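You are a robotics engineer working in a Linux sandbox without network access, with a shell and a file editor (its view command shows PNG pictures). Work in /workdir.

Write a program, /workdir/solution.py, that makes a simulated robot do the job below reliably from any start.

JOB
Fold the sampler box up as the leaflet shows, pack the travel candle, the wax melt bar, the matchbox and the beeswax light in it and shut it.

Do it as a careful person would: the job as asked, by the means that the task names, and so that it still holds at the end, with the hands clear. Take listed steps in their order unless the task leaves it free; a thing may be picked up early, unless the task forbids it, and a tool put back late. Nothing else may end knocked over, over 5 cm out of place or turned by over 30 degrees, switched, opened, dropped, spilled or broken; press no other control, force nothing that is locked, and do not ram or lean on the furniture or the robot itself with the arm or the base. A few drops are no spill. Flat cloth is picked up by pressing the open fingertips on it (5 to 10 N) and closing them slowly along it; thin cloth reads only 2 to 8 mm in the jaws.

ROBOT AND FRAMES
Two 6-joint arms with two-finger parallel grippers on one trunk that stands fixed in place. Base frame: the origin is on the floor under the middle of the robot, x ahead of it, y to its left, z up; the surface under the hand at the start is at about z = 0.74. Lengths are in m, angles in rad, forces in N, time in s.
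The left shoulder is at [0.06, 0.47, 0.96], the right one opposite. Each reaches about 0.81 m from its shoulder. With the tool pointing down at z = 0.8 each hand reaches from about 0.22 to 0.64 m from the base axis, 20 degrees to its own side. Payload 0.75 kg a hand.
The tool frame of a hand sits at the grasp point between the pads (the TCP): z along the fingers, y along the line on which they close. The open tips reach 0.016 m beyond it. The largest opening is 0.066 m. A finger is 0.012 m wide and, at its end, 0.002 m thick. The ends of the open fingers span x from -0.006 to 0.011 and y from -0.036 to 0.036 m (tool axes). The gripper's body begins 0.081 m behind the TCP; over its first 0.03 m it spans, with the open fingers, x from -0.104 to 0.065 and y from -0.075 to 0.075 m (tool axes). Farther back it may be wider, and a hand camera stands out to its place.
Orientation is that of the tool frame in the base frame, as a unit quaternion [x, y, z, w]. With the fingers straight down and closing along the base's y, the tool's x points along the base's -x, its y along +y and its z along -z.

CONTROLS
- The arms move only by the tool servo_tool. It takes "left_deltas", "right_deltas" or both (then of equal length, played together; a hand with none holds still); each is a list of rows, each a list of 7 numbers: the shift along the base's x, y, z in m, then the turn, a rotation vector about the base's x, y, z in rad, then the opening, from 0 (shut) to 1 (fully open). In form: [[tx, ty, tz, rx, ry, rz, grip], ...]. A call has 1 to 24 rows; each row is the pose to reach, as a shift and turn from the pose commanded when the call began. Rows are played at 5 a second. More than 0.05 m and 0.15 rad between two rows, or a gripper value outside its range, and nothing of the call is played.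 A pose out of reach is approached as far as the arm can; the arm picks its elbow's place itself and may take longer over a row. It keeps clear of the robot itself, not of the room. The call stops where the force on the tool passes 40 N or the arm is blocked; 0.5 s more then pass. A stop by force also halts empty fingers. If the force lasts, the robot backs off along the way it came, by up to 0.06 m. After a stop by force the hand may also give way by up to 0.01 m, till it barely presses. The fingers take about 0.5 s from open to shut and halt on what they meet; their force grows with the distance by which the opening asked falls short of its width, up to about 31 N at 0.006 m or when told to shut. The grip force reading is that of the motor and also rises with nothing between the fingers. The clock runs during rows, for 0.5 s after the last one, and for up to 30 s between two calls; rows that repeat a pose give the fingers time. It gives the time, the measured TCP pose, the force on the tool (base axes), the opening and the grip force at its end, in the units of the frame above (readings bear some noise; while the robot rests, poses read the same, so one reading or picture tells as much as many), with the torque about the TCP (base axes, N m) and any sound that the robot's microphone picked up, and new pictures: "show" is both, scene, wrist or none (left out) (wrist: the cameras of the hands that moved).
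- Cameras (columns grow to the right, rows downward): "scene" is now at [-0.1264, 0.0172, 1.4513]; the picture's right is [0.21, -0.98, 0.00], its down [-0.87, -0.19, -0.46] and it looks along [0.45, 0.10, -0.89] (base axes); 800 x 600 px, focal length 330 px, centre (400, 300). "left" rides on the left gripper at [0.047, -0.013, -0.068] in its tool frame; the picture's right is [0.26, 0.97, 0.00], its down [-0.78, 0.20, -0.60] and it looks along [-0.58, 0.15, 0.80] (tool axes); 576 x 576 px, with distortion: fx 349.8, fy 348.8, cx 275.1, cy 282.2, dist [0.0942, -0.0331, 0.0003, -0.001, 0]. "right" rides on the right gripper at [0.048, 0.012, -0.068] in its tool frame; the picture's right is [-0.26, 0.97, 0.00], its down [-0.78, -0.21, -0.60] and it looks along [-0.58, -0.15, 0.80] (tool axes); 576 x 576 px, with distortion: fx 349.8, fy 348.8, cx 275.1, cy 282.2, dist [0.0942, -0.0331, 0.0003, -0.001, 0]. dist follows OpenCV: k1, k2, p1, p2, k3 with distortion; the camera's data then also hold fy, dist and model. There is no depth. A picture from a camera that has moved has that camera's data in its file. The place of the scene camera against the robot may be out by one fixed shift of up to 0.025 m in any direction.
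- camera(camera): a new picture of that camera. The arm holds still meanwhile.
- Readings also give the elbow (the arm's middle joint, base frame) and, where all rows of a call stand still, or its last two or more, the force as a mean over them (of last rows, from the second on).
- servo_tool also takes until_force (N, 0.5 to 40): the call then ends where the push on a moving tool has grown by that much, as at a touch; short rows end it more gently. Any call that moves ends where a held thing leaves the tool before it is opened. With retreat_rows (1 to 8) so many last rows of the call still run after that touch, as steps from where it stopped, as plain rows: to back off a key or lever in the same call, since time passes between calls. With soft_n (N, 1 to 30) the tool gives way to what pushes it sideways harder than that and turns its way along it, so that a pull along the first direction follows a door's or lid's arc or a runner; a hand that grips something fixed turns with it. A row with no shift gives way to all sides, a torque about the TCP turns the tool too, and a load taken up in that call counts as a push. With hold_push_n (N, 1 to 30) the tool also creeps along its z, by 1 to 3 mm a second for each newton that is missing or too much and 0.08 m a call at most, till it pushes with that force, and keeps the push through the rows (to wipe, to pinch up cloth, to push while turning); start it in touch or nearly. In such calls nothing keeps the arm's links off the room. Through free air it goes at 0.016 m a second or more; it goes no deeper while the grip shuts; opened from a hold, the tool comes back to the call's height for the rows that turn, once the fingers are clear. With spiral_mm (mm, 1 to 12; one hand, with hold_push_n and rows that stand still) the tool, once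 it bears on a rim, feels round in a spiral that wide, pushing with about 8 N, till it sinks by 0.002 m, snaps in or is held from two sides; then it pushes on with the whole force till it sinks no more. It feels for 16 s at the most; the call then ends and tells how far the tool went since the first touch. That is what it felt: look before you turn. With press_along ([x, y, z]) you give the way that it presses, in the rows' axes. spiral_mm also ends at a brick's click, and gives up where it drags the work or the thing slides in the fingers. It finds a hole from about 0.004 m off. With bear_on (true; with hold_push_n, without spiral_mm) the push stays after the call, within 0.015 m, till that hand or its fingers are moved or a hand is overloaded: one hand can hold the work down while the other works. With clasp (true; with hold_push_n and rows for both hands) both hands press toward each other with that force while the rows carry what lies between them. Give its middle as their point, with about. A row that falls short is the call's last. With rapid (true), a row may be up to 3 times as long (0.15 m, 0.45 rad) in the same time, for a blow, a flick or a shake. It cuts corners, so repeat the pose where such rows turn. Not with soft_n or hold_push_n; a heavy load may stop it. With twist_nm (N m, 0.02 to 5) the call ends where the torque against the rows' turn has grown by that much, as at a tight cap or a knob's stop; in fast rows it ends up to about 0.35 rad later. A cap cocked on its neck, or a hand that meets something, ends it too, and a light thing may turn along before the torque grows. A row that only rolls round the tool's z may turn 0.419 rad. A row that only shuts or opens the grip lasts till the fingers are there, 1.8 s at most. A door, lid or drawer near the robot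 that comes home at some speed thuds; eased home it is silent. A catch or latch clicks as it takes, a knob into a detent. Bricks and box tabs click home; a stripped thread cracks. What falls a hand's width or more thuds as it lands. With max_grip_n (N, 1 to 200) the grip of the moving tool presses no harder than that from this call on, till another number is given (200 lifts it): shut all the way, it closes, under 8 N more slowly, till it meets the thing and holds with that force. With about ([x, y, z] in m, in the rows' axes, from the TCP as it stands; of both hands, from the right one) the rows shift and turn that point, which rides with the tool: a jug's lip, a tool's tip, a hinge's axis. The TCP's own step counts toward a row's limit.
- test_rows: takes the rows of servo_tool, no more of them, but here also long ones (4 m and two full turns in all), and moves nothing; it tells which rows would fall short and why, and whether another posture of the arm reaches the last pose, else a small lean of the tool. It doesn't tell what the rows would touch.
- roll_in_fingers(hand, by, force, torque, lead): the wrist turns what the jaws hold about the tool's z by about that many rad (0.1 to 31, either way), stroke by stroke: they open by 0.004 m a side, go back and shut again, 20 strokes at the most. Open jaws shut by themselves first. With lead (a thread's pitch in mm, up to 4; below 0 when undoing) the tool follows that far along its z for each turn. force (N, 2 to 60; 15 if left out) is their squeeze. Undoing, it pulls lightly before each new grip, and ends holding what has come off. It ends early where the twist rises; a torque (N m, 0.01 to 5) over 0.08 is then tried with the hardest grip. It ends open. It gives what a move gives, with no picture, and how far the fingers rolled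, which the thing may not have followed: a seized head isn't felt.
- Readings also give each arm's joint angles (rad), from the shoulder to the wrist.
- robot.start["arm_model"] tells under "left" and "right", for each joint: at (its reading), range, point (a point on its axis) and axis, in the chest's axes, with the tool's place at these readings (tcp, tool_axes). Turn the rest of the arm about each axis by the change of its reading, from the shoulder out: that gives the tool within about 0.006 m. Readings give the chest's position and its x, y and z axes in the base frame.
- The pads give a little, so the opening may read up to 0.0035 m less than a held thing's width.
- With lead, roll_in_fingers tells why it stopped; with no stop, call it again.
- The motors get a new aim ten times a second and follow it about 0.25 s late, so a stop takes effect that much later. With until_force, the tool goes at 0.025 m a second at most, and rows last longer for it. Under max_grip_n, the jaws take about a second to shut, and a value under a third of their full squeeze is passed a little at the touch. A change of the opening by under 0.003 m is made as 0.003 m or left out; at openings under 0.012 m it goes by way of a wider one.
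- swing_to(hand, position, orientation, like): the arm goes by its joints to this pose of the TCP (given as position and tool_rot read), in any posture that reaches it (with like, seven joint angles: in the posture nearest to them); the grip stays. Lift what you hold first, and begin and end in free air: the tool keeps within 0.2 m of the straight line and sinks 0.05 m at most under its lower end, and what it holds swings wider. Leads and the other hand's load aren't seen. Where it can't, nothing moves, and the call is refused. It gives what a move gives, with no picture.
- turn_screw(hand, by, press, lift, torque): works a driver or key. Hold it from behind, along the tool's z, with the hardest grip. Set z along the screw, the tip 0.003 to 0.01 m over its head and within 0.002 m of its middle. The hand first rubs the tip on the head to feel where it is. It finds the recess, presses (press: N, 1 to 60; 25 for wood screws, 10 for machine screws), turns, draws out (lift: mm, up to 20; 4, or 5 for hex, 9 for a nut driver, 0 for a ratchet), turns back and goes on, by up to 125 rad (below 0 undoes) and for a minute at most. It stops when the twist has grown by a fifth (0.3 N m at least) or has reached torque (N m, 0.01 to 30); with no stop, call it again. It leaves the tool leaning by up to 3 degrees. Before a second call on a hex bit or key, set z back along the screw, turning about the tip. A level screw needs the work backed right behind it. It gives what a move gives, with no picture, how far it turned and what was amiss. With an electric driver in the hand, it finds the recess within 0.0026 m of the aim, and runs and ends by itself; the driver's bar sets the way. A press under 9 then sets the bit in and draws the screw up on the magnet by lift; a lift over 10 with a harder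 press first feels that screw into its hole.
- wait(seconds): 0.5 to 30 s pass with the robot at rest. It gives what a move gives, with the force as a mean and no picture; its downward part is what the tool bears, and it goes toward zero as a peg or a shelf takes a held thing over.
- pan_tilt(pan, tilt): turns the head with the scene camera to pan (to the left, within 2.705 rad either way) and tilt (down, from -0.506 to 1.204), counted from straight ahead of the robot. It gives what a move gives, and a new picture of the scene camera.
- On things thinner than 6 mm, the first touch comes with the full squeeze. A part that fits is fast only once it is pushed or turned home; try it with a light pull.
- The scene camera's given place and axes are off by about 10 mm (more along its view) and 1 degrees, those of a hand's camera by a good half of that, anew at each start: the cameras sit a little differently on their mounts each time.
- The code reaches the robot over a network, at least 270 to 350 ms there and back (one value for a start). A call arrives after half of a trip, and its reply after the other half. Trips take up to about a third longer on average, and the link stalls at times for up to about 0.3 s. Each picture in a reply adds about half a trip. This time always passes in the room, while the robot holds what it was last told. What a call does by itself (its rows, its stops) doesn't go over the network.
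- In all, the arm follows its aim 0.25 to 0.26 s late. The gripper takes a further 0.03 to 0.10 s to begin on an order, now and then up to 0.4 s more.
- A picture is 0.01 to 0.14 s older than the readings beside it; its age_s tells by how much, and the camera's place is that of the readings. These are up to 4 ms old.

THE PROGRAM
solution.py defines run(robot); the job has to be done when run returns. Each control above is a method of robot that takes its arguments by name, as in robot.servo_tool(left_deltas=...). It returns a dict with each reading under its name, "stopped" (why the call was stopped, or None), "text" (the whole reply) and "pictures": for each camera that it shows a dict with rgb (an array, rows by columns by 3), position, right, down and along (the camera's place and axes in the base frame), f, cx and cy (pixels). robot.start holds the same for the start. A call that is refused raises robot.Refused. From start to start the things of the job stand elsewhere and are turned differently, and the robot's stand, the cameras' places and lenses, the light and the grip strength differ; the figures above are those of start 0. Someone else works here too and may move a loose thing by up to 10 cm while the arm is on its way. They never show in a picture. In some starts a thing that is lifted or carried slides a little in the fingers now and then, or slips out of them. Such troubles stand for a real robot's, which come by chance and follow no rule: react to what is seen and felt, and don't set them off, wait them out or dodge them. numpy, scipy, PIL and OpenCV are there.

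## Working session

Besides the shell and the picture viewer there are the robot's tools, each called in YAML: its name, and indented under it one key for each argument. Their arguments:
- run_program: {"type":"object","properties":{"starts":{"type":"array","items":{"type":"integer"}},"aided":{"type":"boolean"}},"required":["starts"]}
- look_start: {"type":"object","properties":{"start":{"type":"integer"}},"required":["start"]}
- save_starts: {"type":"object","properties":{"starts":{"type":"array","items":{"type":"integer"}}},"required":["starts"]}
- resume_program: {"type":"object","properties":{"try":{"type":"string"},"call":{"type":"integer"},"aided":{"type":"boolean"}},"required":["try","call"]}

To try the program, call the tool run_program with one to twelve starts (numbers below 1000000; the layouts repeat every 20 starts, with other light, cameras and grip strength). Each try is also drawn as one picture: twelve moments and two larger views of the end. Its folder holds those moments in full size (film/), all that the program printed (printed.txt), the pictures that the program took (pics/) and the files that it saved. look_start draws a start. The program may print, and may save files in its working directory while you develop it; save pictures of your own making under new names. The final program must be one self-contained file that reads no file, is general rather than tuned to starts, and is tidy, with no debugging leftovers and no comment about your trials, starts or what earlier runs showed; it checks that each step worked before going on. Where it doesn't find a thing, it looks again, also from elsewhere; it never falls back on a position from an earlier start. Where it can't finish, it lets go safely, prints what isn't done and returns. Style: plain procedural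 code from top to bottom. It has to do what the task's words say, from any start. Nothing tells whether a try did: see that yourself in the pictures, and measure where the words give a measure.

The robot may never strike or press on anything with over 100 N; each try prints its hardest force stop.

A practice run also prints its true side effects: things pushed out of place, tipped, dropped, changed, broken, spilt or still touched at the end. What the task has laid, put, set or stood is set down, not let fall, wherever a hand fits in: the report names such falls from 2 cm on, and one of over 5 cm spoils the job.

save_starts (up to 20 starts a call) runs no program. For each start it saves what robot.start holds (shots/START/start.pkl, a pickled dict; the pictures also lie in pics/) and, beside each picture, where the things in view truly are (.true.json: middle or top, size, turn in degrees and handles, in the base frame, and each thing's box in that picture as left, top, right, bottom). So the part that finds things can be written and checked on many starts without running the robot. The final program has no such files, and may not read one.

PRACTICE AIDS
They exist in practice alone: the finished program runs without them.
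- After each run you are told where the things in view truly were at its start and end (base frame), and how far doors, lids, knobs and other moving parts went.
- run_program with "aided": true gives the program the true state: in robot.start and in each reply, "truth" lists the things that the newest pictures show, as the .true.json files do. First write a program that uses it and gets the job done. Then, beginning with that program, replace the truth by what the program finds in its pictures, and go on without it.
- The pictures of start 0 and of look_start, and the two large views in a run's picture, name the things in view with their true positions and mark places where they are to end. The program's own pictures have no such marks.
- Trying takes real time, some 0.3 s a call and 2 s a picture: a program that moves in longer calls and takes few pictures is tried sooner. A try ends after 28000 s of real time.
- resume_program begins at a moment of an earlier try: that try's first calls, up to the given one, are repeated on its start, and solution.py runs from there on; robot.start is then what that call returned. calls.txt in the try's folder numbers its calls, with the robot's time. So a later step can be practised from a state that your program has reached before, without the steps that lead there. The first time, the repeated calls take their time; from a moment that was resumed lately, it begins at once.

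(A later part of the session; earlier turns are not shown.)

```bash
cd /workdir; sed -n '/^def roll(/,/^def seat/p' dev/main_v7.py; grep -n "ease_tabs" dev/main_v7.py; sed -n '/^def ease_tabs(/,/^def [a-z]/p' dev/main_v7.py; sed -n '/^def lock_front(/,/^def fold_wings/p' dev/main_v7.py; for s in 20 21 24 25 27 29 32 35 36 37 38 39; do echo == $s; grep -n -i "click\|fail\|again\|sprung" runs/118_start$s/trace.txt | cut -c1-170 | head -12; done
```

```text
def roll(hand, helper):
    """Hold the front wall up with one finger and bring the inner wall down against the ears with the other.

    Where the tabs do not click under the pinching fingers, the other hand helps."""
    start, n = S["angles"]["front"], S["near"]

    def behind(front, gap=0.0):
        return pad(spot("front", np.array([-0.022 * n, 0.012 - WALL_TOP, -gap]), {"front": front}), slant(0, 50, n * X), 1, -Y)

    def astride(lean_by, y, z):
        angle = np.radians(lean_by)
        width = (y + 0.083) / np.cos(angle) if lean_by >= 0 else (y + 0.083) * np.cos(angle) + (z - 0.051) * np.sin(angle)
        return pad(np.array([-0.022 * n, y, z]), slant(0, lean_by, n * X), max(0, width / OPENING), Y)

    def go(keys, force, **options):
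        push(hand, [(astride(lean_by, y / 1000, z / 1000), force) for lean_by, y, z in keys], **options)

    travel(hand, behind(start, 0.015)[:2], 1)
    settle(hand, behind(start, 0.008)[:2], 0.002)
    push(hand, [(behind(front), k * Y) for k, front in zip(np.linspace(0, 1, 7), np.linspace(start, 87, 7))])
    go([(43, -46, 74), (36, -45, 65), (28, -44, 59), (20, -43, 53)], 0.5 * Y - UP)
    go([(12, -43, 47), (5, -44, 41)], 0.5 * Y - 2 * UP)
    go([(0, -46, 36), (-3, -49, 31)], 0.5 * Y - 3 * UP)
    let_go(mm(0, 60, 90))
    go([(-4, -51, 27), (-5, -54, 23), (-6, -57, 20), (-6, -60, 17)], -2 * UP)
    go([(-6, -64, 16), (-6, -68, 15)], -0.5 * UP)
    go([(-6, -72, 15), (-5, -80, 15)] + [(-5, -83, 15)] * 6, 0 * UP)
    go([(-2, -83, 13), (2, -83, 11), (2, -83, 11)], -6 * UP)
    go([(2, -83, 11)] * 5, -8 * UP, max_grip_n=5)
    if not S["clicks"]:
        ease_tabs(hand, helper)
    p, R = pose(hand)
    push(hand, [((p, R, opening), 0 * UP) for opening in (0.2, 0.3, 0.5, 0.75, 1, 1)], max_grip_n=200)
    withdraw(hand, 0.08 * UP)
    S["angles"].update(LOCKED)


def ease_tabs(hand, helper):
    """Bear on the pinched wall with the other hand, and open and shut the fingers so that the tabs slide over their slots."""
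    (p, R), (origin, axes), n = pose(hand), box_frame(), S["near"]
    S["box"] = S["box"] + axes[:, 1] * ((p - origin) @ axes[:, 1] + EAR_Y)
    S["angles"].update(LOCKED, top=65.0, inner=115.0)
    ridge, inward, p = mm(68 * n, -77, 52), slant(-28 * n, -8, Y), np.r_[p[:2], TABLE + 0.031]

    def bear(*forces):
        push(helper, [(at(ridge, inward), -force * UP) for force in forces])

    travel(helper, at(mm(100 * n, 40, 70), lean(90, -40)), 0, 0.08)
    travel(helper, at(mm(85 * n, -30, 85), inward), 0, 0.08)
    look(helper)
    travel(helper, at(ridge + 0.018 * UP, inward), 0, 0.085)
    settle(helper, at(ridge + 0.008 * UP, inward))
    for force in (4, 6, 2, 4):
        bear(0, 1, 1)
        push(hand, [((p + 0.004 * axes[:, 1], R, 0.3), 0 * UP)] * 5, max_grip_n=200)
        bear(4, 8, 13, 13, 13, 13, 13, 6, 0, 0, force, force)
        if S["clicks"]:
            break
        push(hand, [((p, R, 0), 0 * UP)] * 10, max_grip_n=7)
        bear(7, 10, 13, 13, 13, 13, 13)
    withdraw(helper, 0.03 * UP)
    travel(helper, at(mm(100 * n, 40, 70), slant(-28 * n, -20, Y)), 0, 0.08)


def seat(hand):
1145:        ease_tabs(hand, helper)
1152:def ease_tabs(hand, helper):
def ease_tabs(hand, helper):
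    """Bear on the pinched wall with the other hand, and open and shut the fingers so that the tabs slide over their slots."""
    (p, R), (origin, axes), n = pose(hand), box_frame(), S["near"]
    S["box"] = S["box"] + axes[:, 1] * ((p - origin) @ axes[:, 1] + EAR_Y)
    S["angles"].update(LOCKED, top=65.0, inner=115.0)
    ridge, inward, p = mm(68 * n, -77, 52), slant(-28 * n, -8, Y), np.r_[p[:2], TABLE + 0.031]

    def bear(*forces):
        push(helper, [(at(ridge, inward), -force * UP) for force in forces])

    travel(helper, at(mm(100 * n, 40, 70), lean(90, -40)), 0, 0.08)
    travel(helper, at(mm(85 * n, -30, 85), inward), 0, 0.08)
    look(helper)
    travel(helper, at(ridge + 0.018 * UP, inward), 0, 0.085)
    settle(helper, at(ridge + 0.008 * UP, inward))
    for force in (4, 6, 2, 4):
        bear(0, 1, 1)
        push(hand, [((p + 0.004 * axes[:, 1], R, 0.3), 0 * UP)] * 5, max_grip_n=200)
        bear(4, 8, 13, 13, 13, 13, 13, 6, 0, 0, force, force)
        if S["clicks"]:
            break
        push(hand, [((p, R, 0), 0 * UP)] * 10, max_grip_n=7)
        bear(7, 10, 13, 13, 13, 13, 13)
    withdraw(helper, 0.03 * UP)
    travel(helper, at(mm(100 * n, 40, 70), slant(-28 * n, -20, Y)), 0, 0.08)


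def seat(hand):
def lock_front():
    """Roll the front wall and press its tabs into their slots till they click."""
    f, b, n = roles()
    roll_front()
    for _ in range(3):
        S["locked"] = S["clicks"] > 0
        if S["locked"]:
            watch(f, mm(75 * n, -70, 135), slant(0, 0, n * X))
        else:
            see_front()
        if angle_of("front") < 80:
            raise Failed("the front wall has sprung open")
        seat(f)
        if S["clicks"]:
            S["locked"] = True
            S["angles"].update(LOCKED)
            return
        clamp(f, "front", mm(0, -103, 0), n * X)
        unclamp(f)
    raise Failed("the inner wall's tabs have not clicked home")


def fold_wings():
== 20
52:#394 lock front: the front wall has sprung open
59:#444 lock front: the front wall has sprung open
67:#505 lock front: the front wall has sprung open
73:#566 look l 0.24 FAILED r=(0 -0 -0) d=(3 17 -0) front=92/90[19] top=84/34[19] inner=96/126[0] T:back=-4 lid=-2 side+=89 fear+=90 side-=89 box=(330 -38 116 -180) tilt=1
75:#566 look l 0.22 FAILED r=(0 0 3) d=(-3 -9 -0) front=91/90[19] top=84/34[19] inner=96/126[0] T: box=(330 -38 116 -180) tilt=14 
76:#568 look l 0.20 FAILED r=(0 -0 -0) d=(1 21 -0) front=92/90[17] top=84/33[17] inner=96/128[0] T: box=(322 -39 145 -180) tilt=17 
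78:#568 look l 0.20 FAILED r=(0 0 1) d=(-6 -6 -0) front=92/90[17] top=84/33[17] inner=96/128[0] T: box=(322 -39 145 -180) tilt=17 
79:#570 look l 0.22 FAILED r=(0 -0 0) d=(3 22 -0) front=93/90[18] top=84/33[18] inner=96/130[0] T: box=(328 -40 122 180) tilt=21 13s
81:#570 look l 0.22 FAILED r=(0 0 0) d=(-15 -2 -1) front=88/90[18] top=84/33[18] inner=96/130[0] T: box=(328 -40 122 180) tilt=21 
== 21
23:#78 look r 0.27 FAILED r=(0 1 -2) d=(-5 6 -0)  T: box=(438 -92 1 11) 
51:#366 heard: click, click
== 24
46:#305 heard: click, click
== 25
45:#311 heard: click, click
== 27
44:#337 heard: click, click
== 29
52:#369 look l 0.29 FAILED r=(-0 0 -2) d=(6 7 -1) front=95/90[18] top=84/33[17] inner=96/128[0] T:lid=-2 side+=89 fear+=90 side-=89 fear-=90 box=(328 -43 113 -179) tilt=1
54:#369 look l 0.31 FAILED r=(0 0 0) d=(10 -5 -2) front=95/90[17] top=84/33[17] inner=96/128[0] T: box=(328 -43 113 -179) tilt=14 
55:#371 look l 0.26 FAILED r=(-0 -0 -1) d=(11 9 1) front=94/90[17] top=84/32[17] inner=96/130[0] T: box=(320 -43 146 -179) tilt=17 14s
57:#371 look l 0.24 FAILED r=(-0 -0 1) d=(8 -4 0) front=94/90[17] top=84/32[17] inner=96/130[0] T: box=(320 -43 146 -179) tilt=17 
58:#373 look l 0.25 FAILED r=(-0 0 -1) d=(-3 8 0) front=95/90[18] top=84/32[18] inner=96/130[0] T: box=(328 -41 124 -179) tilt=20 16s
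60:#373 look l 0.27 FAILED r=(-0 -0 1) d=(9 -6 0) front=94/90[17] top=84/32[17] inner=96/130[0] T: box=(328 -41 124 -179) tilt=20 
65:#379 lock front: the front wall has sprung open
73:#438 lock front: the front wall has sprung open
79:#488 look l 0.27 FAILED r=(-0 -0 -1) d=(3 14 0) front=94/90[18] top=84/30[17] inner=96/131[0] T:back=-4 lid=-3 side+=89 fear+=90 side-=89 box=(330 -40 114 180) tilt=14
81:#488 look l 0.37 FAILED r=(-0 0 3) d=(6 -4 -1) front=78/90 top=37/30 inner=11/131 T: box=(330 -40 114 180) tilt=14 
82:#490 look l 0.23 FAILED r=(-0 -0 -1) d=(5 9 0) front=94/90[17] top=84/30[17] inner=96/132[0] T: box=(323 -37 148 180) tilt=17 
84:#490 look l 0.25 FAILED r=(-0 -0 1) d=(2 -7 0) front=95/90[17] top=84/30[17] inner=96/132[0] T: box=(323 -37 148 180) tilt=17 
== 32
50:#387 heard: click, click
== 35
48:#300 lock front: the front wall has sprung open
55:#359 look l 0.34 FAILED r=(0 0 0) d=(6 1 1) front=75/90 top=65/32 inner=0/129 T:back=-4 lid=-2 side+=89 fear+=90 side-=89 box=(329 -42 114 -179) tilt=15 
57:#359 look l 0.40 FAILED r=(0 0 2) d=(2 -2 -1) front=86/90 top=36/32 inner=3/129 T: box=(329 -42 114 -179) tilt=15 12s
58:#361 look l 0.28 FAILED r=(-0 0 -1) d=(6 2 -1) front=97/90[18] top=84/31[18] inner=96/130[0] T: box=(319 -42 145 -179) tilt=17 
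60:#361 look l 0.34 FAILED r=(-0 -0 1) d=(3 -6 0) front=95/90 top=88/31[18] inner=96/130[0] T: box=(319 -42 145 -179) tilt=17 15s
61:#363 look l 0.23 FAILED r=(-0 0 -2) d=(-0 -3 -0) front=95/90[3] top=84/31[3] inner=95/131[3] T: box=(327 -40 126 -179) tilt=19 14s
63:#363 look l 0.25 FAILED r=(0 -0 0) d=(15 -0 1) front=87/90[19] top=84/31[17] inner=96/131[0] T: box=(327 -40 126 -179) tilt=19 
== 36
48:#328 heard: click, click
== 37
48:#355 heard: click, click
== 38
47:#307 heard: click, click
69:#581 look l 0.50 FAILED r=(-0 0 4) d=(7 -7 3) lid=45/75 flap=60/58 T:back=40 bear+=86 box=(375 95 0 -161)  !back=90/40
71:#581 look l 0.38 FAILED r=(-0 0 -4) d=(-10 3 -5) lid=49/75 flap=35/58   !back=91/40
72:#583 look l 0.50 FAILED r=(-0 0 1) d=(10 14 0) lid=66/75 flap=59/58   !back=89/40
74:#583 look l 0.42 FAILED r=(0 -0 0) d=(9 6 1) lid=74/75 flap=81/58   !back=90/40
76:#586 look l 0.60 FAILED r=(-0 0 5) d=(5 -14 1) lid=55/75 flap=36/58   !back=89/40
78:#586 look l 0.33 FAILED r=(-0 -0 0) d=(8 -3 7) lid=55/75 flap=41/58   !back=90/40
79:#597 look l 0.33 FAILED r=(0 0 -1) d=(4 -17 -2)  T:back=24 lid=40 flap=68 bear+=81 box=(333 121 0 -138)  !back=91/24 !lid=68/40 !flap=36/68 !bear+=90/81
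81:#597 look l 0.29 FAILED r=(0 -0 4) d=(-11 -9 -1)    !back=91/24 !lid=69/40 !flap=36/68 !bear+=90/81
93:#606 look r 0.37 FAILED r=(0 -0 -0) d=(4 -0 0) back=70[11] lid=55/40[8]   !flap=60/68 !bear+=90/81
95:#606 look r 0.59 FAILED r=(0 -0 -1) d=(1 3 0) back=59 lid=91/40[9]   !flap=60/68 !bear+=90/81
96:#608 look r 0.53 FAILED r=(0 -0 -0) d=(3 2 0) back=69/24[15] lid=54/40[9]   !flap=60/68 !bear+=89/81
== 39
```

```bash
cd /workdir; sed -n '40,66p' runs/118_start29/trace.txt | cut -c1-260; echo; sed -n '40,60p' runs/118_start35/trace.txt | cut -c1-260; for s in 21 24 25 27 32 36 37 38; do echo == $s; grep -n -B4 -A3 "click" runs/118_start$s/trace.txt | cut -c1-230; done
```

```text
#260 look r 0.95 r=(0 -0 -0) d=(0 -1 -0) bear+=-7/-7 bear-=-13/-14 T: box=(412 -19 1 -180) 
#270 look r 0.97 r=(0 -0 0) d=(3 -1 0) bear+=81/81  
#283 look r 0.95 r=(-0 0 0) d=(3 -0 0) bear-=87/86 T: box=(408 -18 1 180) 
#286 == lock_front t=629 real=811
#309 look l 0.91 r=(0 1 -0) d=(2 2 1) front=0/0 top=0/-0 inner=0 T: box=(411 -26 0 180) 
#316 look l 0.86 r=(-0 0 -0) d=(1 1 1) front=0/-0 top=3/6 inner=5/2  
#325 look l 0.95 r=(0 -0 -0) d=(-0 0 0) front=26/26 top=3/9 inner=11/5 T:side+=82 
#332 look l 0.97 r=(1 0 -0) d=(-0 -2 -0) front=47/48 top=37/35 inner=34/35 T:side+=84 
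#343 STOP stopped in row 5 (left hand): the held thing left the tool; the comman
#345 STOP stopped in row 3 (left hand): the held thing left the tool; the comman
#351 STOP stopped in row 5 (left hand): the held thing left the tool; the comman
#358 STOP stopped in row 5 (left hand): the held thing left the tool; the comman
#369 look l 0.29 FAILED r=(-0 0 -2) d=(6 7 -1) front=95/90[18] top=84/33[17] inner=96/128[0] T:lid=-2 side+=89 fear+=90 side-=89 fear-=90 box=(328 -43 113 -179) tilt=14 
#369 find_box 0.20 (396 -34 182) T: box=(328 -43 113 -179) tilt=14
#369 look l 0.31 FAILED r=(0 0 0) d=(10 -5 -2) front=95/90[17] top=84/33[17] inner=96/128[0] T: box=(328 -43 113 -179) tilt=14 
#371 look l 0.26 FAILED r=(-0 -0 -1) d=(11 9 1) front=94/90[17] top=84/32[17] inner=96/130[0] T: box=(320 -43 146 -179) tilt=17 14s
#371 find_box 0.23 (396 -35 182) T: box=(320 -43 146 -179) tilt=17
#371 look l 0.24 FAILED r=(-0 -0 1) d=(8 -4 0) front=94/90[17] top=84/32[17] inner=96/130[0] T: box=(320 -43 146 -179) tilt=17 
#373 look l 0.25 FAILED r=(-0 0 -1) d=(-3 8 0) front=95/90[18] top=84/32[18] inner=96/130[0] T: box=(328 -41 124 -179) tilt=20 16s
#373 find_box 0.22 (399 -37 182) T: box=(328 -41 124 -179) tilt=20
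#373 look l 0.27 FAILED r=(-0 -0 1) d=(9 -6 0) front=94/90[17] top=84/32[17] inner=96/130[0] T: box=(328 -41 124 -179) tilt=20 
#373 lock front: the box is not seen
#375 heard: thud
#377 find_box 0.73 (345 -12 188) T:inner=78 lid=-0 box=(343 -14 0 -171)
#379 look l 0.85 r=(-0 0 -0) d=(3 2 -3) front=45/51 top=66/33 inner=47/78 T:side+=84 fear+=83 side-=86  !fear+=90/83
#379 lock front: the front wall has sprung open
#383 find_box 0.82 (345 -13 189) 

#229 == lock_front t=523 real=717
#242 look l 0.90 r=(0 1 0) d=(2 1 1) front=0/0 top=0/-0 inner=0  
#251 look l 0.90 r=(-0 0 -0) d=(2 2 2) front=0/-0 top=2/5 inner=2/-1 T: box=(402 -21 0 -180) 
#261 look l 0.95 r=(0 -0 -0) d=(0 1 1) front=26/27 top=12/10 inner=0/1  
#268 look l 0.93 r=(1 -0 -1) d=(0 -1 -2) front=49/49 top=14/21 inner=57/51  
#283 STOP stopped in row 3 (left hand): the held thing left the tool; the comman
#290 STOP stopped in row 3 (left hand): the held thing left the tool; the comman
#300 look l 0.84 r=(0 0 1) d=(3 -11 1) front=50/52 top=36/33 inner=70/72 T: box=(399 -12 0 -179) 14s !fear+=90/82
#300 lock front: the front wall has sprung open
#304 find_box 0.94 (402 -12 180) 
#325 look l 0.95 r=(0 -0 0) d=(2 -2 1) front=49/52 top=37/33 inner=68/72 T: box=(410 -25 0 -180) 
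#333 STOP stopped in row 5 (left hand): the held thing left the tool; the comman
#334 STOP stopped in row 1 (left hand): the held thing left the tool; the comman
#336 STOP stopped in row 3 (left hand): the held thing left the tool; the comman
#342 STOP stopped in row 5 (left hand): the held thing left the tool; the comman
#359 look l 0.34 FAILED r=(0 0 0) d=(6 1 1) front=75/90 top=65/32 inner=0/129 T:back=-4 lid=-2 side+=89 fear+=90 side-=89 box=(329 -42 114 -179) tilt=15 
#359 find_box 0.22 (400 -26 182) T: box=(329 -42 114 -179) tilt=15
#359 look l 0.40 FAILED r=(0 0 2) d=(2 -2 -1) front=86/90 top=36/32 inner=3/129 T: box=(329 -42 114 -179) tilt=15 12s
#361 look l 0.28 FAILED r=(-0 0 -1) d=(6 2 -1) front=97/90[18] top=84/31[18] inner=96/130[0] T: box=(319 -42 145 -179) tilt=17 
#361 find_box 0.23 (399 -31 182) T: box=(319 -42 145 -179) tilt=17
#361 look l 0.34 FAILED r=(-0 -0 1) d=(3 -6 0) front=95/90 top=88/31[18] inner=96/130[0] T: box=(319 -42 145 -179) tilt=17 15s
== 21
47-#337 look r 0.92 r=(-0 -0 -0) d=(0 -1 2) front=0/0 top=6/5 inner=2  
48-#344 look r 0.90 r=(-0 -0 0) d=(0 -0 2) front=26/26 top=1/8 inner=13/4  
49-#352 look r 0.89 r=(-0 -0 -0) d=(-0 1 -0) front=50/51 top=63/56 inner=1/9  
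50-#361 STOP stopped in row 5 (right hand): the held thing left the tool; the comma
51:#366 heard: click, click
52-#379 == fold_wings t=804 real=1056
53-#400 look r 0.97 r=(1 -0 0) d=(-1 -1 -0) wing-=0/0 T:top=88 side-=89 fear-=90 box=(400 -136 1 0) 
54-#406 F l 31 (14 -7 26) pry:1029 (0.1 0.0 1.5) (-1 1 1 -1 -1 -1)
== 24
42-#275 look l 0.96 r=(0 0 -0) d=(2 1 1) front=0/0 top=3/6 inner=3/0  
43-#285 look l 0.95 r=(0 -0 -0) d=(0 1 2) front=27/27 top=0/9 inner=14/3  
44-#292 look l 0.93 r=(1 0 -0) d=(-0 -2 0) front=48/48 top=44/44 inner=28/28 T: box=(398 -26 0 179) 
45-#301 STOP stopped in row 3 (left hand): the held thing left the tool; the comman
46:#305 heard: click, click
47-#316 == fold_wings t=713 real=914
48-#337 look l 0.94 r=(-1 -1 0) d=(1 1 -1) wing+=2/0 T:top=88 side+=89 fear+=90 box=(404 135 1 -179) 
49-#343 F r 30 (19 5 23) pry:1029 (1.0 -1.8 1.1) (-1 1 1 -1 -1 -1)
== 25
41-#268 == lock_front t=596 real=764
42-#281 look l 0.94 r=(0 1 0) d=(2 -0 1) front=0/0 top=1/-0 inner=0/0  
43-#291 look l 0.95 r=(0 -0 -0) d=(2 3 2) front=28/28 top=7/6 inner=1/1 T: box=(407 -25 0 180) 
44-#298 look l 0.91 r=(0 -0 -0) d=(0 0 -1) front=51/51 top=43/56 inner=23/10  
45:#311 heard: click, click
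46-#322 == fold_wings t=723 real=942
47-#343 look l 0.98 r=(-0 -1 -0) d=(3 1 -0) wing+=1/0 T:top=87 side+=89 fear+=90 box=(403 135 1 180) 
48-#353 look l 0.95 r=(-0 -0 0) d=(-1 1 0) wing+=5/6  
== 27
40-#301 look l 0.94 r=(0 1 -0) d=(1 1 2) front=0/0 top=0/-0 inner=0 T:side+=83 box=(407 -25 0 -180) 
41-#311 look l 0.94 r=(-0 0 -0) d=(0 2 2) front=0/0 top=0/6 inner=9/1  
42-#318 look l 0.93 r=(0 -0 0) d=(-0 1 1) front=27/26 top=4/9 inner=9/3  
43-#325 look l 0.89 r=(0 0 -0) d=(1 -0 -0) front=53/51 top=37/56 inner=26/8 T:side+=85 
44:#337 heard: click, click
45-#347 == fold_wings t=733 real=968
46-#366 look l 0.94 r=(-1 -1 -0) d=(0 3 -1) wing+=1/0 T:top=89 side+=89 fear+=90 box=(405 133 1 -180) 
47-#375 look l 0.96 r=(-0 -0 0) d=(-2 1 -1) wing+=44/44 T: box=(408 132 0 180) 
== 32
46-#335 look r 0.93 r=(-0 -0 0) d=(1 -1 1) front=0/-0 top=3/6 inner=3/-1  
47-#345 look r 0.92 r=(-0 -0 -0) d=(0 -2 2) front=26/26 top=4/9 inner=7/1  
48-#352 look r 0.94 r=(-1 -0 0) d=(-1 2 -0) front=47/48 top=43/39 inner=28/32  
49-#384 look r 0.86 r=(0 0 -0) d=(-0 8 -2) front=91/90 top=82/75 inner=93/104 T:fear+=90 side-=89 fear-=90 box=(412 16 0 0) 
50:#387 heard: click, click
51-#388 == fold_wings t=843 real=1193
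52-#411 look r 0.97 r=(1 -1 -0) d=(1 -2 -2) wing-=0/0 T:top=84 box=(409 -137 1 0) 
53-#421 look r 0.96 r=(0 -0 -1) d=(-3 -1 1) wing-=18/19 T: box=(414 -134 1 1) 
== 36
44-#289 look l 0.95 r=(1 0 -0) d=(1 2 2) front=0/0 top=1/-0 inner=0/0  
45-#298 look l 0.94 r=(0 0 -0) d=(2 2 3) front=0/-0 top=7/6 inner=0/0 T: box=(401 -29 0 179) 
46-#308 look l 0.94 r=(0 -0 0) d=(-0 1 2) front=26/27 top=11/8 inner=2/3  
47-#315 look l 0.95 r=(0 -0 -0) d=(1 -1 -2) front=48/48 top=49/45 inner=24/28  
48:#328 heard: click, click
49-#341 == fold_wings t=761 real=999
50-#360 look l 0.96 r=(-1 -0 -0) d=(1 0 -1) wing+=1/0 T:top=86 side+=89 fear+=90 box=(401 134 1 180) 
51-#367 look l 0.95 r=(-0 -0 1) d=(-2 -1 1) wing+=14/14 T: box=(406 132 1 179) 
== 37
44-#303 look l 0.94 r=(0 0 -0) d=(1 1 2) front=0/0 top=1/3 inner=1/-2  
45-#311 look l 0.94 r=(0 -0 -0) d=(1 1 2) front=27/28 top=10/8 inner=0/1  
46-#318 look l 0.95 r=(1 -0 -0) d=(0 -1 -2) front=49/48 top=35/40 inner=37/32 T: box=(405 -28 0 179) 
47-#349 look l 0.94 r=(-0 0 1) d=(-0 -9 1) front=90/90 top=88/74 inner=91/104[18] T:side+=89 fear+=90 fear-=90 box=(406 -19 0 179) 
48:#355 heard: click, click
49-#356 == fold_wings t=794 real=1055
50-#377 look l 0.96 r=(-0 -1 0) d=(1 -0 -0) wing+=1/0 T:top=83 box=(407 133 1 180) 
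51-#386 look l 0.95 r=(-0 -0 1) d=(-2 1 -0) wing+=10/12 T: box=(410 131 0 179) 
== 38
43-#268 look l 0.91 r=(0 0 0) d=(2 3 1) front=0/0 top=0/-0 inner=0/0  
44-#278 look l 0.94 r=(0 0 -0) d=(1 1 2) front=0/0 top=1/5 inner=4/-2 T: box=(403 -28 0 179) 
45-#288 look l 0.95 r=(0 -0 -0) d=(1 1 1) front=25/26 top=12/10 inner=0/1  
46-#295 look l 0.96 r=(0 -0 -0) d=(0 -0 -1) front=50/51 top=47/56 inner=20/8  
47:#307 heard: click, click
48-#317 == fold_wings t=719 real=982
49-#338 look l 0.95 r=(-1 -1 -0) d=(2 2 -1) wing+=1/0 T:top=88 side+=89 fear+=90 box=(405 128 1 179) 
50-#348 look l 0.97 r=(-0 -0 -0) d=(-0 2 1) wing+=16/17  
```

```bash
cd /workdir/dev; cat t54.py; cat tr.py
```

```text
import sys,glob; sys.path.insert(0,'/workdir/dev')
from dry import *
run=glob.glob(f'/workdir/runs/{sys.argv[1]}')[0]; a,b=int(sys.argv[2]),int(sys.argv[3])
st=pickle.load(open(run+f'/state_{sys.argv[4] if len(sys.argv)>4 else a}.pkl','rb'))[1]; S.update(st)
log=pickle.load(open(run+'/log.pkl','rb'))
o,B=box_frame(); last={}
print(run,S['box'].round(3),{short(k):round(v) for k,v in S['angles'].items() if k in('lid','flap','back')})
for c,h,cmd,q,F,Mo,side,g in log:
    if a<=c<=b and (h not in last or np.abs(last[h]-q).max()>0.004):
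        last[h]=q
        p,R=true_pose(h,q); pg,Rg=true_pose(h,g)
        print(c,h[0],'tip',((p+R@[0.003,0,0.016]-o)@B*1000).round(),'goal',((pg+Rg@[0.003,0,0.016]-o)@B*1000).round(),'F',(F@B).round())
"""dev only: tracing wrappers round main.py"""
import sys,os,glob,pickle,time,traceback
import main as M
from main import *
def short(n): return n if isinstance(n,str) else n[0].replace('front ','f').replace('back ','b')+('+' if n[1]>0 else '-')
TRUE={'front':'front wall','top':'wall top','inner':'inner wall','back':'back wall','lid':'lid','flap':'lid flap'}
for s,w in ((1,'right'),(-1,'left')):
    TRUE.update({('side',s):w+' side',('front ear',s):w+' front ear',('back ear',s):w+' back ear',('wing',s):w+' lid wing'})
D=dict(calls=0,shown={},loud=set(),quiet=False,t0=time.time(),save=True)
def fm(v,n=1): return '('+' '.join(f'{a:.{n}f}' for a in v)+')'
def truth(): return {x['name'].replace('sampler box ',''):x for x in S['reply'].get('truth',[])}
def true_angles(): t=truth(); return {k:t[v]['now'] for k,v in TRUE.items() if v in t}
def true_box(): t=truth().get('sampler box'); return t and np.r_[t['centre'][:2],np.radians(t['yaw'])]
def tstr():
    t=truth()
    if not t: return ''
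    A=true_angles(); s=' '.join(f'{short(k)}={v:.0f}' for k,v in A.items() if abs(D['shown'].get(k,0)-v)>1.5); D['shown'].update({k:v for k,v in A.items() if abs(D['shown'].get(k,0)-v)>1.5})
    b=t.get('sampler box')
    if b:
        now=np.r_[np.array(b['centre'])*1000-[0,0,741],b['yaw']]
        if np.abs(wrap(now-D.get('box',0),360)).max()>2 or b['tilt']: s+=f" box={fm(now,0)}"+(f" tilt={b['tilt']}" if b['tilt'] else ''); D['box']=now
    return s and 'T:'+s
def inbox(p): o,B=box_frame(); return fm((p-o)@B*1000,0)
def say(*a): print(f"#{D['calls']}",*a,flush=True,file=None if D.get('print') else open('trace.txt','a'))
M.print=lambda *a:(print(*a),say(*a))
def caller(k=2): f=sys._getframe(k); return f.f_code.co_name
O={k:getattr(M,k) for k in('call','read_box','best_fit','push','find_item','find_box','attempt','fit_mount','shut_fingers','calibrate')}
def call(name,**a):
    r=O['call'](name,**a); D['calls']+=1
    for l in r['text'].split('\n'):
        if 'heard' in l: say(l[:60])
    if name=='servo_tool':
        for h in HANDS:
            F=np.array(r[h+'_contact_force']); m=np.linalg.norm(F); D.setdefault('log',[]).append((D['calls'],h,S['command'][h],joints(h),F,np.array(r[h+'_moment']),S['side'][h],S['goal'][h]))
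            if m>D.get('force',30):
                f=sys._getframe(1)
                while f.f_back and f.f_code.co_name in('drive','push','settle','travel','shut_fingers'): f=f.f_back
                say('F',h[0],f'{m:.0f}',fm(F,0),f'{f.f_code.co_name}:{f.f_lineno}',*([fm((pose(h)[0]-S['holding'][h][0][0])*1000),fm(S['side'][h],0)] if h in S['holding'] else []))
    if r.get('stopped') and name=='servo_tool': say('STOP',r['stopped'][:70])
    return r
def best_fit(*a):
    r=O['best_fit'](*a); D.setdefault('fits',[]).extend([r]*(len(a)<5)); return r
def draw(view,x,angles,tag):
    im=(255*(view['rgb'][:,:,::-1]/255.)**0.8).astype(np.uint8).copy()
    cv2.drawContours(im,cv2.findContours(view['arm'].astype(np.uint8),cv2.RETR_LIST,cv2.CHAIN_APPROX_NONE)[0],-1,(255,0,255),1)
    e=visible_edges(corrected(view,x),angles)
    for u,c in zip(e['pixel'],e['crease']): cv2.circle(im,tuple(u.round().astype(int)),1,(255,128,0) if c else (0,200,0),-1)
    cv2.imwrite(f"fit{tag}.jpg",im)
def read_box(hand,view,unknown=None,first=False):
    box,A=S['box'].copy(),dict(S['angles']); t0=time.time(); D['fits']=[]; ok=O['read_box'](hand,view,unknown,first); x,angles,counts,_=max(D['fits'],key=merit); names=list(unknown or {}); TA=true_angles()
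    if not D['quiet'] or not ok or names:
        say(f"look {hand[0]} {share_found(counts):.2f}"+('' if ok else ' FAILED'),f"r={fm(np.degrees(x[:3]),0)} d={fm(x[3:6]*1000,0)}",
          ' '.join(f"{short(k)}={angles.get(k,0):.0f}"+(f"/{TA[k]:.0f}" if k in TA else '')+(f"[{counts[family([k]),0].sum():.0f}]" if counts[family([k]),0].sum()<20 else '') for k in names),
          (D['shown'].update({k:TA[k] for k in names if k in TA}) or tstr()),f'{time.time()-t0:.0f}s'*(time.time()-t0>12),*[f'!{short(k)}={angles.get(k,0):.0f}/{v:.0f}' for k,v in TA.items() if k not in names and abs(angles.get(k,0)-v)>5])
    save(D['calls'])
    new=S['box']; S['box']=box; tag=f"{D['calls']:04d}{hand[0]}"; draw(view,x,angles,tag); S['box']=new
    keep={k:v for k,v in view.items() if k in('rgb','p','R','focal','centre','dist','tcp')}; keep['arm']=view['arm'].astype(np.uint8); keep['table']=S['table'].get(hand)
    os.makedirs('views',exist_ok=True); pickle.dump((keep,A,box,names,TA,true_box(),unknown),open(f"views/{tag}.pkl",'wb'))
    return ok
def rep(h,tag=''):
    r=S['reply']; p,R=pose(h)
    say(tag,h[0],f"tip={inbox(p+R@[0.003,0,0.016])} miss={fm((p-goal(h)[0])@box_frame()[1]*1000,0)} F={fm(np.array(r[h+'_contact_force'])@box_frame()[1],0)} w={r[h+'_width']*1000:.0f}",tstr())
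def push(hand,stroke,**o):
    who=caller()
    if who not in D['loud']: return O['push'](hand,stroke,**o)
    n=D.get('chunk',99)
    for k in range(0,len(stroke),n):
        O['push'](hand,stroke[k:k+n],**o); r=S['reply']; O['call']('camera',camera=D.get('camera',hand)); D['calls']+=1; rep(hand,who)
def find_item(view,name,guess,reach):
    p=O['find_item'](view,name,guess,reach); t=truth().get(name); e=''
    if t and p is not None: e='err '+fm((p[:2]-t['centre'][:2])*1000,0)+f" {np.degrees(wrap(p[2]-np.radians(t['yaw']),np.radians(ITEMS[name]['period']))):.0f}"
    if p is None or not D['quiet']: say('spy',name.split()[-1],p is not None and fm(p[:2]*1000,0),e)
    return p
def find_box(view,*a):
    p,s=O['find_box'](view,*a); say(f'find_box {s:.2f}',fm(p*[1000,1000,57.3],0),tstr()); return p,s
def fit_mount(*a):
    r=O['fit_mount'](*a); say(f'mount {r[1]:.2f}'); return r
def calibrate(sights):
    O['calibrate'](sights); h=sights[-1][0]; o,B=box_frame(); tb=true_box()
    say('cal',h[0],fm(np.degrees(S['offset'][h])),'res',*[fm((true_pose(k,q)[0]-o-B@p)*1000,0) for k,q,p,R in sights if k==h and len(sights)%6==0],tb is not None and fm(np.r_[(S['box']-tb)[:2]*1000,np.degrees(wrap(S['box'][2]-tb[2]))]))
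def save(tag):
    pickle.dump((D['calls'],{k:(v.astype(np.float16) if k in('room','busy') else v) for k,v in S.items() if k not in('robot','reply')}),open(f"state_{tag}.pkl",'wb'))
def attempt(robot,step,*a):
    save(D['calls']); say('==',step.__name__,*a,f"t={S['reply']['time']:.0f} real={time.time()-D['t0']:.0f}"); return O['attempt'](robot,step,*a)
for k in O: setattr(M,k,globals().get(k) if k!='shut_fingers' else O[k])
def resume(robot,run,tag):
    S.update(robot=robot,reply=robot.start,clicks=0,load=None,table={},scene=np.zeros(6),items={},near=1); st=pickle.load(open((glob.glob(f'/workdir/runs/{run}') or sorted(glob.glob(f'/workdir/runs/{run}*')))[0]+f'/state_{tag}.pkl','rb'))
    if isinstance(st,dict): st=(st['calls'],{k:v for k,v in st.items() if k not in('table',)})
    D['calls']=st[0]; S.update(offset=dict.fromkeys(HANDS,np.zeros(6)),locked=st[1]['angles'].get('inner',0)>85); S.update(st[1]); S['angles'].update(LOCKED if S['locked'] else {}); return roles()
def peek(tag='',cam='scene'): call('camera',camera=cam); say(tag,tstr())
def sync(): call('camera',camera='scene'); S['angles'].update(true_angles())
def mark(tag): save(tag); say('saved',tag)
def steps(robot,first,last=99):
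    for _,*st in M.STEPS[first:last]:
        if not attempt(robot,*st): return False
    return True
def guarded(fn):
    def run(robot):
        try: fn(robot)
        except Exception as e: print('ERR',repr(e),[f'{t.name}:{t.lineno}' for t in traceback.extract_tb(e.__traceback__)][1:7])
        mark('z'); pickle.dump(D.get('log'),open('log.pkl','wb'))
    return run
def auto(robot,*cands):
    """resume from whichever (run, call) has the present robot time"""
    for run,c in cands:
        d=sorted(glob.glob(f'/workdir/runs/{run}'))[0]
        t=[float(l.split()[1]) for l in open(d+'/calls.txt') if l.split()[0]==str(c)]
        if t and abs(t[0]-robot.start['time'])<1.2:
            r=resume(robot,run,c); S.setdefault('packed',set(ITEMS) if 'back' in S['angles'] else set()); S.setdefault('fallen',set()); say('resumed',run,c); return (run,c)+r
    raise RuntimeError(f"no candidate for {robot.start['time']}")
```

```bash
cd /workdir/dev; python t54.py 118_start29 333 370 332 | cut -c1-150; grep -n "" ../runs/118_start29/calls.txt | sed -n '333,372p' | cut -c1-200; sed -n '/^def pushing(/,/^def project/p' main.py
```

```text
/workdir/runs/118_start29 [ 0.412 -0.025  3.146] {}
333 l tip [  5. -96.  49.] goal [  5. -98.  43.] F [ 3. -2.  4.]
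333 r tip [-2. 38.  4.] goal [ 10.  48. -19.] F [ 0. -2. 18.]
334 l tip [  8. -92.  46.] goal [  5. -93.  48.] F [ 5. -3.  3.]
335 l tip [  6. -93.  46.] goal [  5. -93.  48.] F [ 2. -1. -3.]
335 r tip [-2. 38.  4.] goal [ 10.  48. -19.] F [ 0. -2. 19.]
336 l tip [  3. -93.  49.] goal [  5. -93.  48.] F [-6.  4. -4.]
337 l tip [  4. -92.  49.] goal [  5. -93.  48.] F [-5.  4. -4.]
338 l tip [  5. -60.  64.] goal [  9. -57.  67.] F [ 6. -8.  2.]
339 l tip [  5. -61.  47.] goal [ 10. -57.  46.] F [ 6. -9.  3.]
339 r tip [-3. 38.  4.] goal [ 12.  43. -17.] F [-2.  1. 21.]
340 l tip [  5. -62.  43.] goal [ 10. -60.  37.] F [  7. -10.   4.]
341 l tip [  4. -64.  39.] goal [  8. -67.  27.] F [  7. -10.  10.]
341 r tip [-3. 38.  4.] goal [ 11.  47. -18.] F [-1. -2. 20.]
342 l tip [  5. -66.  33.] goal [  8. -67.  27.] F [ 3. -6.  5.]
342 r tip [-7. 97. 96.] goal [-3. 98. 94.] F [-7. -3. -3.]
343 l tip [  6. -75.  11.] goal [  7. -75.   9.] F [ 4. -6.  1.]
343 r tip [-6. 98. 97.] goal [-7. 97. 96.] F [-1. -1.  0.]
344 l tip [  7. -77.   5.] goal [  7. -75.   9.] F [-3.  5.  2.]
345 l tip [  7. -79.   5.] goal [  6. -79.   8.] F [ 5. -6. -0.]
346 l tip [  6. -78.   5.] goal [  6. -79.   8.] F [-6.  9. -3.]
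347 l tip [  6. -84.   5.] goal [  5. -85.   8.] F [-8.  9. -0.]
347 r tip [-6. 98. 97.] goal [-6. 98. 97.] F [-1.  0.  0.]
348 l tip [  7. -85.   4.] goal [  8. -88.  -4.] F [-6.  7.  3.]
349 l tip [  7. -84.   3.] goal [ 10. -90.  -7.] F [-3.  4. 19.]
350 l tip [  6. -70.  26.] goal [  5. -68.  29.] F [-1.  2. -4.]
351 l tip [  8. -76.   4.] goal [  7. -75.   9.] F [ 5. -6.  1.]
353 l tip [  5. -79.   5.] goal [  6. -79.   8.] F [-7. 10.  0.]
354 l tip [  6. -84.   5.] goal [  6. -86.   7.] F [-7.  8.  0.]
355 l tip [  5. -84.   5.] goal [  8. -88.  -4.] F [-5.  6.  5.]
356 l tip [  5. -84.   2.] goal [ 10. -90.  -7.] F [-1.  2. 14.]
357 l tip [  4. -70.  26.] goal [  5. -68.  29.] F [-0.  1. -4.]
358 l tip [  7. -76.   5.] goal [  7. -75.   9.] F [ 5. -6.  0.]
360 l tip [  6. -80.   5.] goal [  6. -79.   8.] F [-3.  6. -0.]
361 l tip [  6. -85.   5.] goal [  6. -86.   5.] F [-7. 10. -0.]
362 l tip [  6. -85.   5.] goal [  8. -88.  -4.] F [-4.  5.  4.]
363 l tip [  6. -85.   2.] goal [ 10. -90.  -7.] F [-1.  3. 13.]
363 r tip [-6. 99. 97.] goal [-6. 99. 97.] F [-0.  0.  1.]
364 l tip [  4. -83.   5.] goal [  6. -85.   2.] F [ 1. -1. -2.]
365 l tip [  3. -85.  79.] goal [  4. -83.  85.] F [ 1. -0. -5.]
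366 l tip [  2. -83.  82.] goal [  3. -85.  79.] F [-2.  1. -4.]
366 r tip [  4. 220. 122.] goal [  3. 219. 123.] F [-5. -3. -2.]
367 r tip [  4. 247. 128.] goal [  3. 245. 130.] F [-5. -2. -1.]
368 l tip [ 90. -77. 114.] goal [ 88. -76. 116.] F [-5.  9. -1.]
368 r tip [  5. 248. 128.] goal [  4. 247. 128.] F [-3. -2. -2.]
370 l tip [ 99. -77. 155.] goal [ 98. -76. 155.] F [ 0. -1. -6.]
370 r tip [  5. 248. 130.] goal [  4. 247. 128.] F [-1. -1. -1.]
333:333 746.1 s servo_tool
334:334 747.3 s servo_tool
335:335 748.6 s servo_tool
336:336 749.9 s servo_tool
337:337 751.1 s servo_tool
338:338 753.6 s servo_tool
339:339 755.9 s servo_tool
340:340 757.8 s servo_tool
341:341 759.4 s servo_tool
342:342 761.5 s servo_tool
343:343 764.0 s servo_tool
344:344 765.1 s servo_tool
345:345 767.0 s servo_tool
346:346 768.1 s servo_tool
347:347 770.8 s servo_tool
348:348 772.4 s servo_tool
349:349 774.6 s servo_tool
350:350 776.7 s servo_tool
351:351 779.0 s servo_tool
352:352 780.1 s servo_tool
353:353 782.0 s servo_tool
354:354 784.8 s servo_tool
355:355 786.6 s servo_tool
356:356 788.8 s servo_tool
357:357 790.8 s servo_tool
358:358 793.0 s servo_tool
359:359 794.0 s servo_tool
360:360 796.0 s servo_tool
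361:361 798.7 s servo_tool
362:362 800.4 s servo_tool
363:363 802.5 s servo_tool
364:364 804.8 s servo_tool
365:365 806.6 s servo_tool
366:366 812.3 s servo_tool
367:367 814.3 s servo_tool
368:368 816.4 s servo_tool
369:369 816.7 s camera
370:370 838.9 s servo_tool
371:371 839.3 s camera
372:372 860.8 s servo_tool
def pushing(hand, where, force, torque=np.zeros(3)):
    """Where to send the tool so that, held up at a pose, its fingertips push with a force and a torque."""
    q = solve(hand, S["goal"][hand], *where[:2])[0]
    p, R, points, axes = forward(hand, q)
    return true_pose(hand, q + (np.cross(axes, p + 0.016 * R[:, 2] - points) @ force + axes @ torque) / STIFFNESS) + where[2:]


def call(name, **arguments):
    S["reply"] = {**S["reply"], **getattr(S["robot"], name)(**arguments)}
    S["clicks"] += S["reply"]["text"].count("click")
    return S["reply"]


def begin(robot):
    start = robot.start
    S.update(robot=robot, reply=start, clicks=0, arm={}, offset={}, shift={}, twist={}, goal={}, command={}, side={}, grip={},
             mount={}, given={}, holding={}, load=None, locked=False, table={}, scene=np.zeros(6), items={},
             packed=set(), fallen=set(), angles={}, box=np.zeros(3))
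    chest = np.array(start["chest position"])
    for hand in HANDS:
        m = start["arm_model"][hand]
        S["arm"][hand] = dict(point=np.array(m["point"])[JOINTS] + chest, axis=unit(np.array(m["axis"])[JOINTS]),
                              at=np.array(m["at"])[JOINTS], range=np.array(m["range"])[JOINTS] + [0.04, -0.04],
                              tcp=np.array(m["tcp"]) + chest, axes=Rotation.from_matrix(np.array(m["tool_axes"]).T).as_matrix())
        S["offset"][hand], S["shift"][hand], S["twist"][hand] = np.zeros(6), np.zeros(3), np.eye(3)
        S["grip"][hand] = min(1.0, start[hand + "_width"] / OPENING)
        anchor(hand, np.zeros(6))
        picture, (p, R) = start["pictures"][hand], pose(hand)
        S["given"][hand] = ((picture["position"] - p) @ R, R.T @ camera_axes(picture))


def camera_axes(picture):
    return Rotation.from_matrix(np.c_[picture["right"], picture["down"], picture["along"]]).as_matrix()


def anchor(hand, side):
    """Take the measured posture as the one that the present command stands for."""
    S["side"][hand] = side
    S["goal"][hand] = q = joints(hand)
    S["command"][hand] = q + joint_lead(hand, q, side)


def between(a, b, step=0.03):
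    """Poses on the straight way from a to b, without a."""
    shift, vector = b[0] - a[0], rotvec(b[1] @ a[1].T)
    n = int(max(np.linalg.norm(shift) / step, np.linalg.norm(vector) / min(0.12, 8 * step))) + 1
    return [(a[0] + shift * k / n, rot(vector * k / n) @ a[1]) for k in range(1, n + 1)]


def plan(hand, path):
    """Joint commands for a path, each joint led by its friction in the way that it is about to go."""
    q = held = S["goal"][hand]
    side, grip, steps = S["side"][hand], S["grip"][hand], []
    for point in path:
        target, short = solve(hand, q, point[0], point[1])
        if short > 0.002:
            raise Failed(f"the {hand} hand cannot reach {np.round(point[0], 3)}")
        moving = ((np.abs(target - held) > 0.0012) | ((target - held) * side > 0)) & (hand not in S["holding"])
        side, held = np.where(moving, np.sign(target - held), side), np.where(moving, target, held)
        if not steps:
            steps.append((q + joint_lead(hand, q, side), q, side, grip))
        q, grip = target, point[2] if len(point) > 2 else grip
        steps.append((q + joint_lead(hand, q, side), q, side, grip))
    return steps


def bridge(last, aims):
    """Rows, short enough for the controls, that lead from one set of joint commands to the next."""
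    def short_enough(hand, commands):
        poses = [forward(hand, q)[:2] for q in commands]
        return np.abs(commands[1] - commands[0]).max() < 0.25 and all(
            np.linalg.norm(p1 - p0) < 0.046 and np.linalg.norm(rotvec(R1 @ R0.T)) < 0.138 for (p0, R0), (p1, R1) in zip(poses, poses[1:]))

    n = 1
    while not all(short_enough(hand, np.linspace(last[hand][0], aim[0], n + 1)) for hand, aim in aims.items()):
        n += 1
    return [{hand: (*[a + (b - a) * k for a, b in zip(last[hand][:2], aim)], *aim[2:]) for hand, aim in aims.items()}
            for k in np.arange(1, n + 1) / n]


def schedule(paths):
    """Rows in which the hands pass the points of their paths together."""
    plans = {hand: plan(hand, path) for hand, path in paths.items()}
    last, rows = {hand: (S["command"][hand], S["goal"][hand]) for hand in plans}, []
    for index in range(max(len(steps) for steps in plans.values())):
        aims = {hand: steps[min(index, len(steps) - 1)] for hand, steps in plans.items()}
        rows, last = rows + bridge(last, aims), aims
    return rows


def drive(paths, touch=False, **options):
    """Play a path for one hand or both; with touch the arms may be left pressing on something.

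    Card that slides from between the fingers does not end a path with touch; any other stop is a failure."""
    rows = schedule(paths)
    while rows:
        part, arguments = rows[:24], dict(options)
        for hand in paths:
            p0, R0 = forward(hand, S["command"][hand])[:2]
            deltas = arguments[hand + "_deltas"] = []
            for row in part:
                S["command"][hand], S["goal"][hand], S["side"][hand], S["grip"][hand] = row[hand]
                p, R = forward(hand, S["command"][hand])[:2]
                deltas.append([float(v) for v in (*(p - p0), *rotvec(R @ R0.T), S["grip"][hand])])
        stopped = call("servo_tool", **arguments)["stopped"]
        if not stopped:
            rows = rows[24:]
            continue
        for hand in HANDS:
            anchor(hand, np.zeros(6))
        row = re.search(r"row (\d+).*held thing", stopped)
        if not (touch and row):
            raise Failed(f"the move was stopped: {stopped}")
        rows = rows[min(int(row[1]), len(part)) - 1:]
        rows = bridge({hand: (S["command"][hand], S["goal"][hand]) for hand in paths}, rows[0]) + rows[1:]
    if not touch:
        for hand in paths:
            anchor(hand, S["side"][hand])


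def settle(hand, where, within=0.001):
    """Move through free air and correct what the arm missed, allowing for joints that overshoot when they turn back."""
    drive({hand: between(goal(hand), where)})
    for _ in range(3):
        if np.linalg.norm(pose(hand)[0] - where[0]) < within:
            break
        error = solve(hand, S["goal"][hand], *where[:2])[0] - S["goal"][hand]
        back = (error * S["side"][hand] < 0) & (np.abs(error) > 0.0012)
        S["command"][hand] = S["command"][hand] - S["side"][hand] * back * OVERSHOOT
        drive({hand: between(goal(hand), where)})


def shut_fingers(hand, force):
    drive({hand: [goal(hand) + (0,)] * 5}, touch=True, max_grip_n=force)


# ---------------------------------------------------------------- cameras

def project(view, points):
```

```bash
cd /workdir/dev; ls ../runs/118_start29 | head -100 | tr '\n' ' '; ls ../runs/118_start29/film; cat mont.py
```

```text
calls.txt film film.png fit0005l.jpg fit0007l.jpg fit0009l.jpg fit0011l.jpg fit0013l.jpg fit0015l.jpg fit0018r.jpg fit0020r.jpg fit0022r.jpg fit0024r.jpg fit0026r.jpg fit0028r.jpg fit0048l.jpg fit0050r.jpg fit0054l.jpg fit0063l.jpg fit0064l.jpg fit0066r.jpg fit0070l.jpg fit0077l.jpg fit0078l.jpg fit0082r.jpg fit0089l.jpg fit0098l.jpg fit0106l.jpg fit0113l.jpg fit0120r.jpg fit0131l.jpg fit0133r.jpg fit0139l.jpg fit0146l.jpg fit0150l.jpg fit0157r.jpg fit0168r.jpg fit0175r.jpg fit0182l.jpg fit0190l.jpg fit0196r.jpg fit0199r.jpg fit0206l.jpg fit0216l.jpg fit0225l.jpg fit0237l.jpg fit0242r.jpg fit0250r.jpg fit0253l.jpg fit0260r.jpg fit0270r.jpg fit0283r.jpg fit0288r.jpg fit0298r.jpg fit0302r.jpg fit0309l.jpg fit0316l.jpg fit0325l.jpg fit0332l.jpg fit0369l.jpg fit0371l.jpg fit0373l.jpg fit0379l.jpg fit0385r.jpg fit0393r.jpg fit0397r.jpg fit0404l.jpg fit0438l.jpg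 fit0444r.jpg fit0448r.jpg fit0452l.jpg fit0488l.jpg fit0490l.jpg fit0492l.jpg log.pkl pics printed.txt solution.py state_0.pkl state_106.pkl state_11.pkl state_113.pkl state_120.pkl state_13.pkl state_131.pkl state_133.pkl state_139.pkl state_146.pkl state_15.pkl state_150.pkl state_157.pkl state_168.pkl state_175.pkl state_18.pkl state_182.pkl state_190.pkl state_194.pkl state_196.pkl state_199.pkl state_20.pkl 00_0s.png
01_44s.png
02_118s.png
03_189s.png
04_280s.png
05_445s.png
06_686s.png
07_861s.png
08_1025s.png
09_1227s.png
10_1246s.png
11_1247s.png
import sys,glob,cv2,numpy as np
# usage: mont.py rundir(or 'last') cols scale names...
d=sys.argv[1]
if d=='last': d=sorted(glob.glob('/workdir/runs/*'))[-1]
elif not d.startswith('/'): d=glob.glob('/workdir/runs/'+d+'*')[0]
cols=int(sys.argv[2]); sc=float(sys.argv[3]); names=sys.argv[4:]
fs=[]
for n in names:
    if n.startswith('last'):
        fs+=sorted(glob.glob(d+'/pics/*.png'))[-int(n[4:]):]
    else: fs+=sorted(glob.glob(d+'/pics/'+n+'*.png')) or sorted(glob.glob(d+'/'+n+'*.png')) or sorted(glob.glob(d+'/'+n+'*.jpg'))
ims=[]
for f in fs:
    im=cv2.imread(f)
    if im.shape[:2]==(600,800): im=im[100:484,208:592]
    im=cv2.resize(im,(576,576),interpolation=cv2.INTER_CUBIC)
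    im=(255*(im/255.)**0.75).astype(np.uint8)
    im=cv2.resize(im,None,fx=sc,fy=sc,interpolation=cv2.INTER_AREA if sc<1 else cv2.INTER_CUBIC)
    cv2.putText(im,f.split('/')[-1][:-4],(4,16),0,0.55,(0,255,255),2); ims.append(im)
while len(ims)%cols: ims.append(ims[0]*0)
cv2.imwrite('/workdir/pics/m.png',np.vstack([np.hstack(ims[r:r+cols]) for r in range(0,len(ims),cols)]))
```

```bash
cd /workdir/dev; python mont.py 118_start29 2 0.9 fit0332l fit0369l fit0379l film/07
```

```text
(no output)
```

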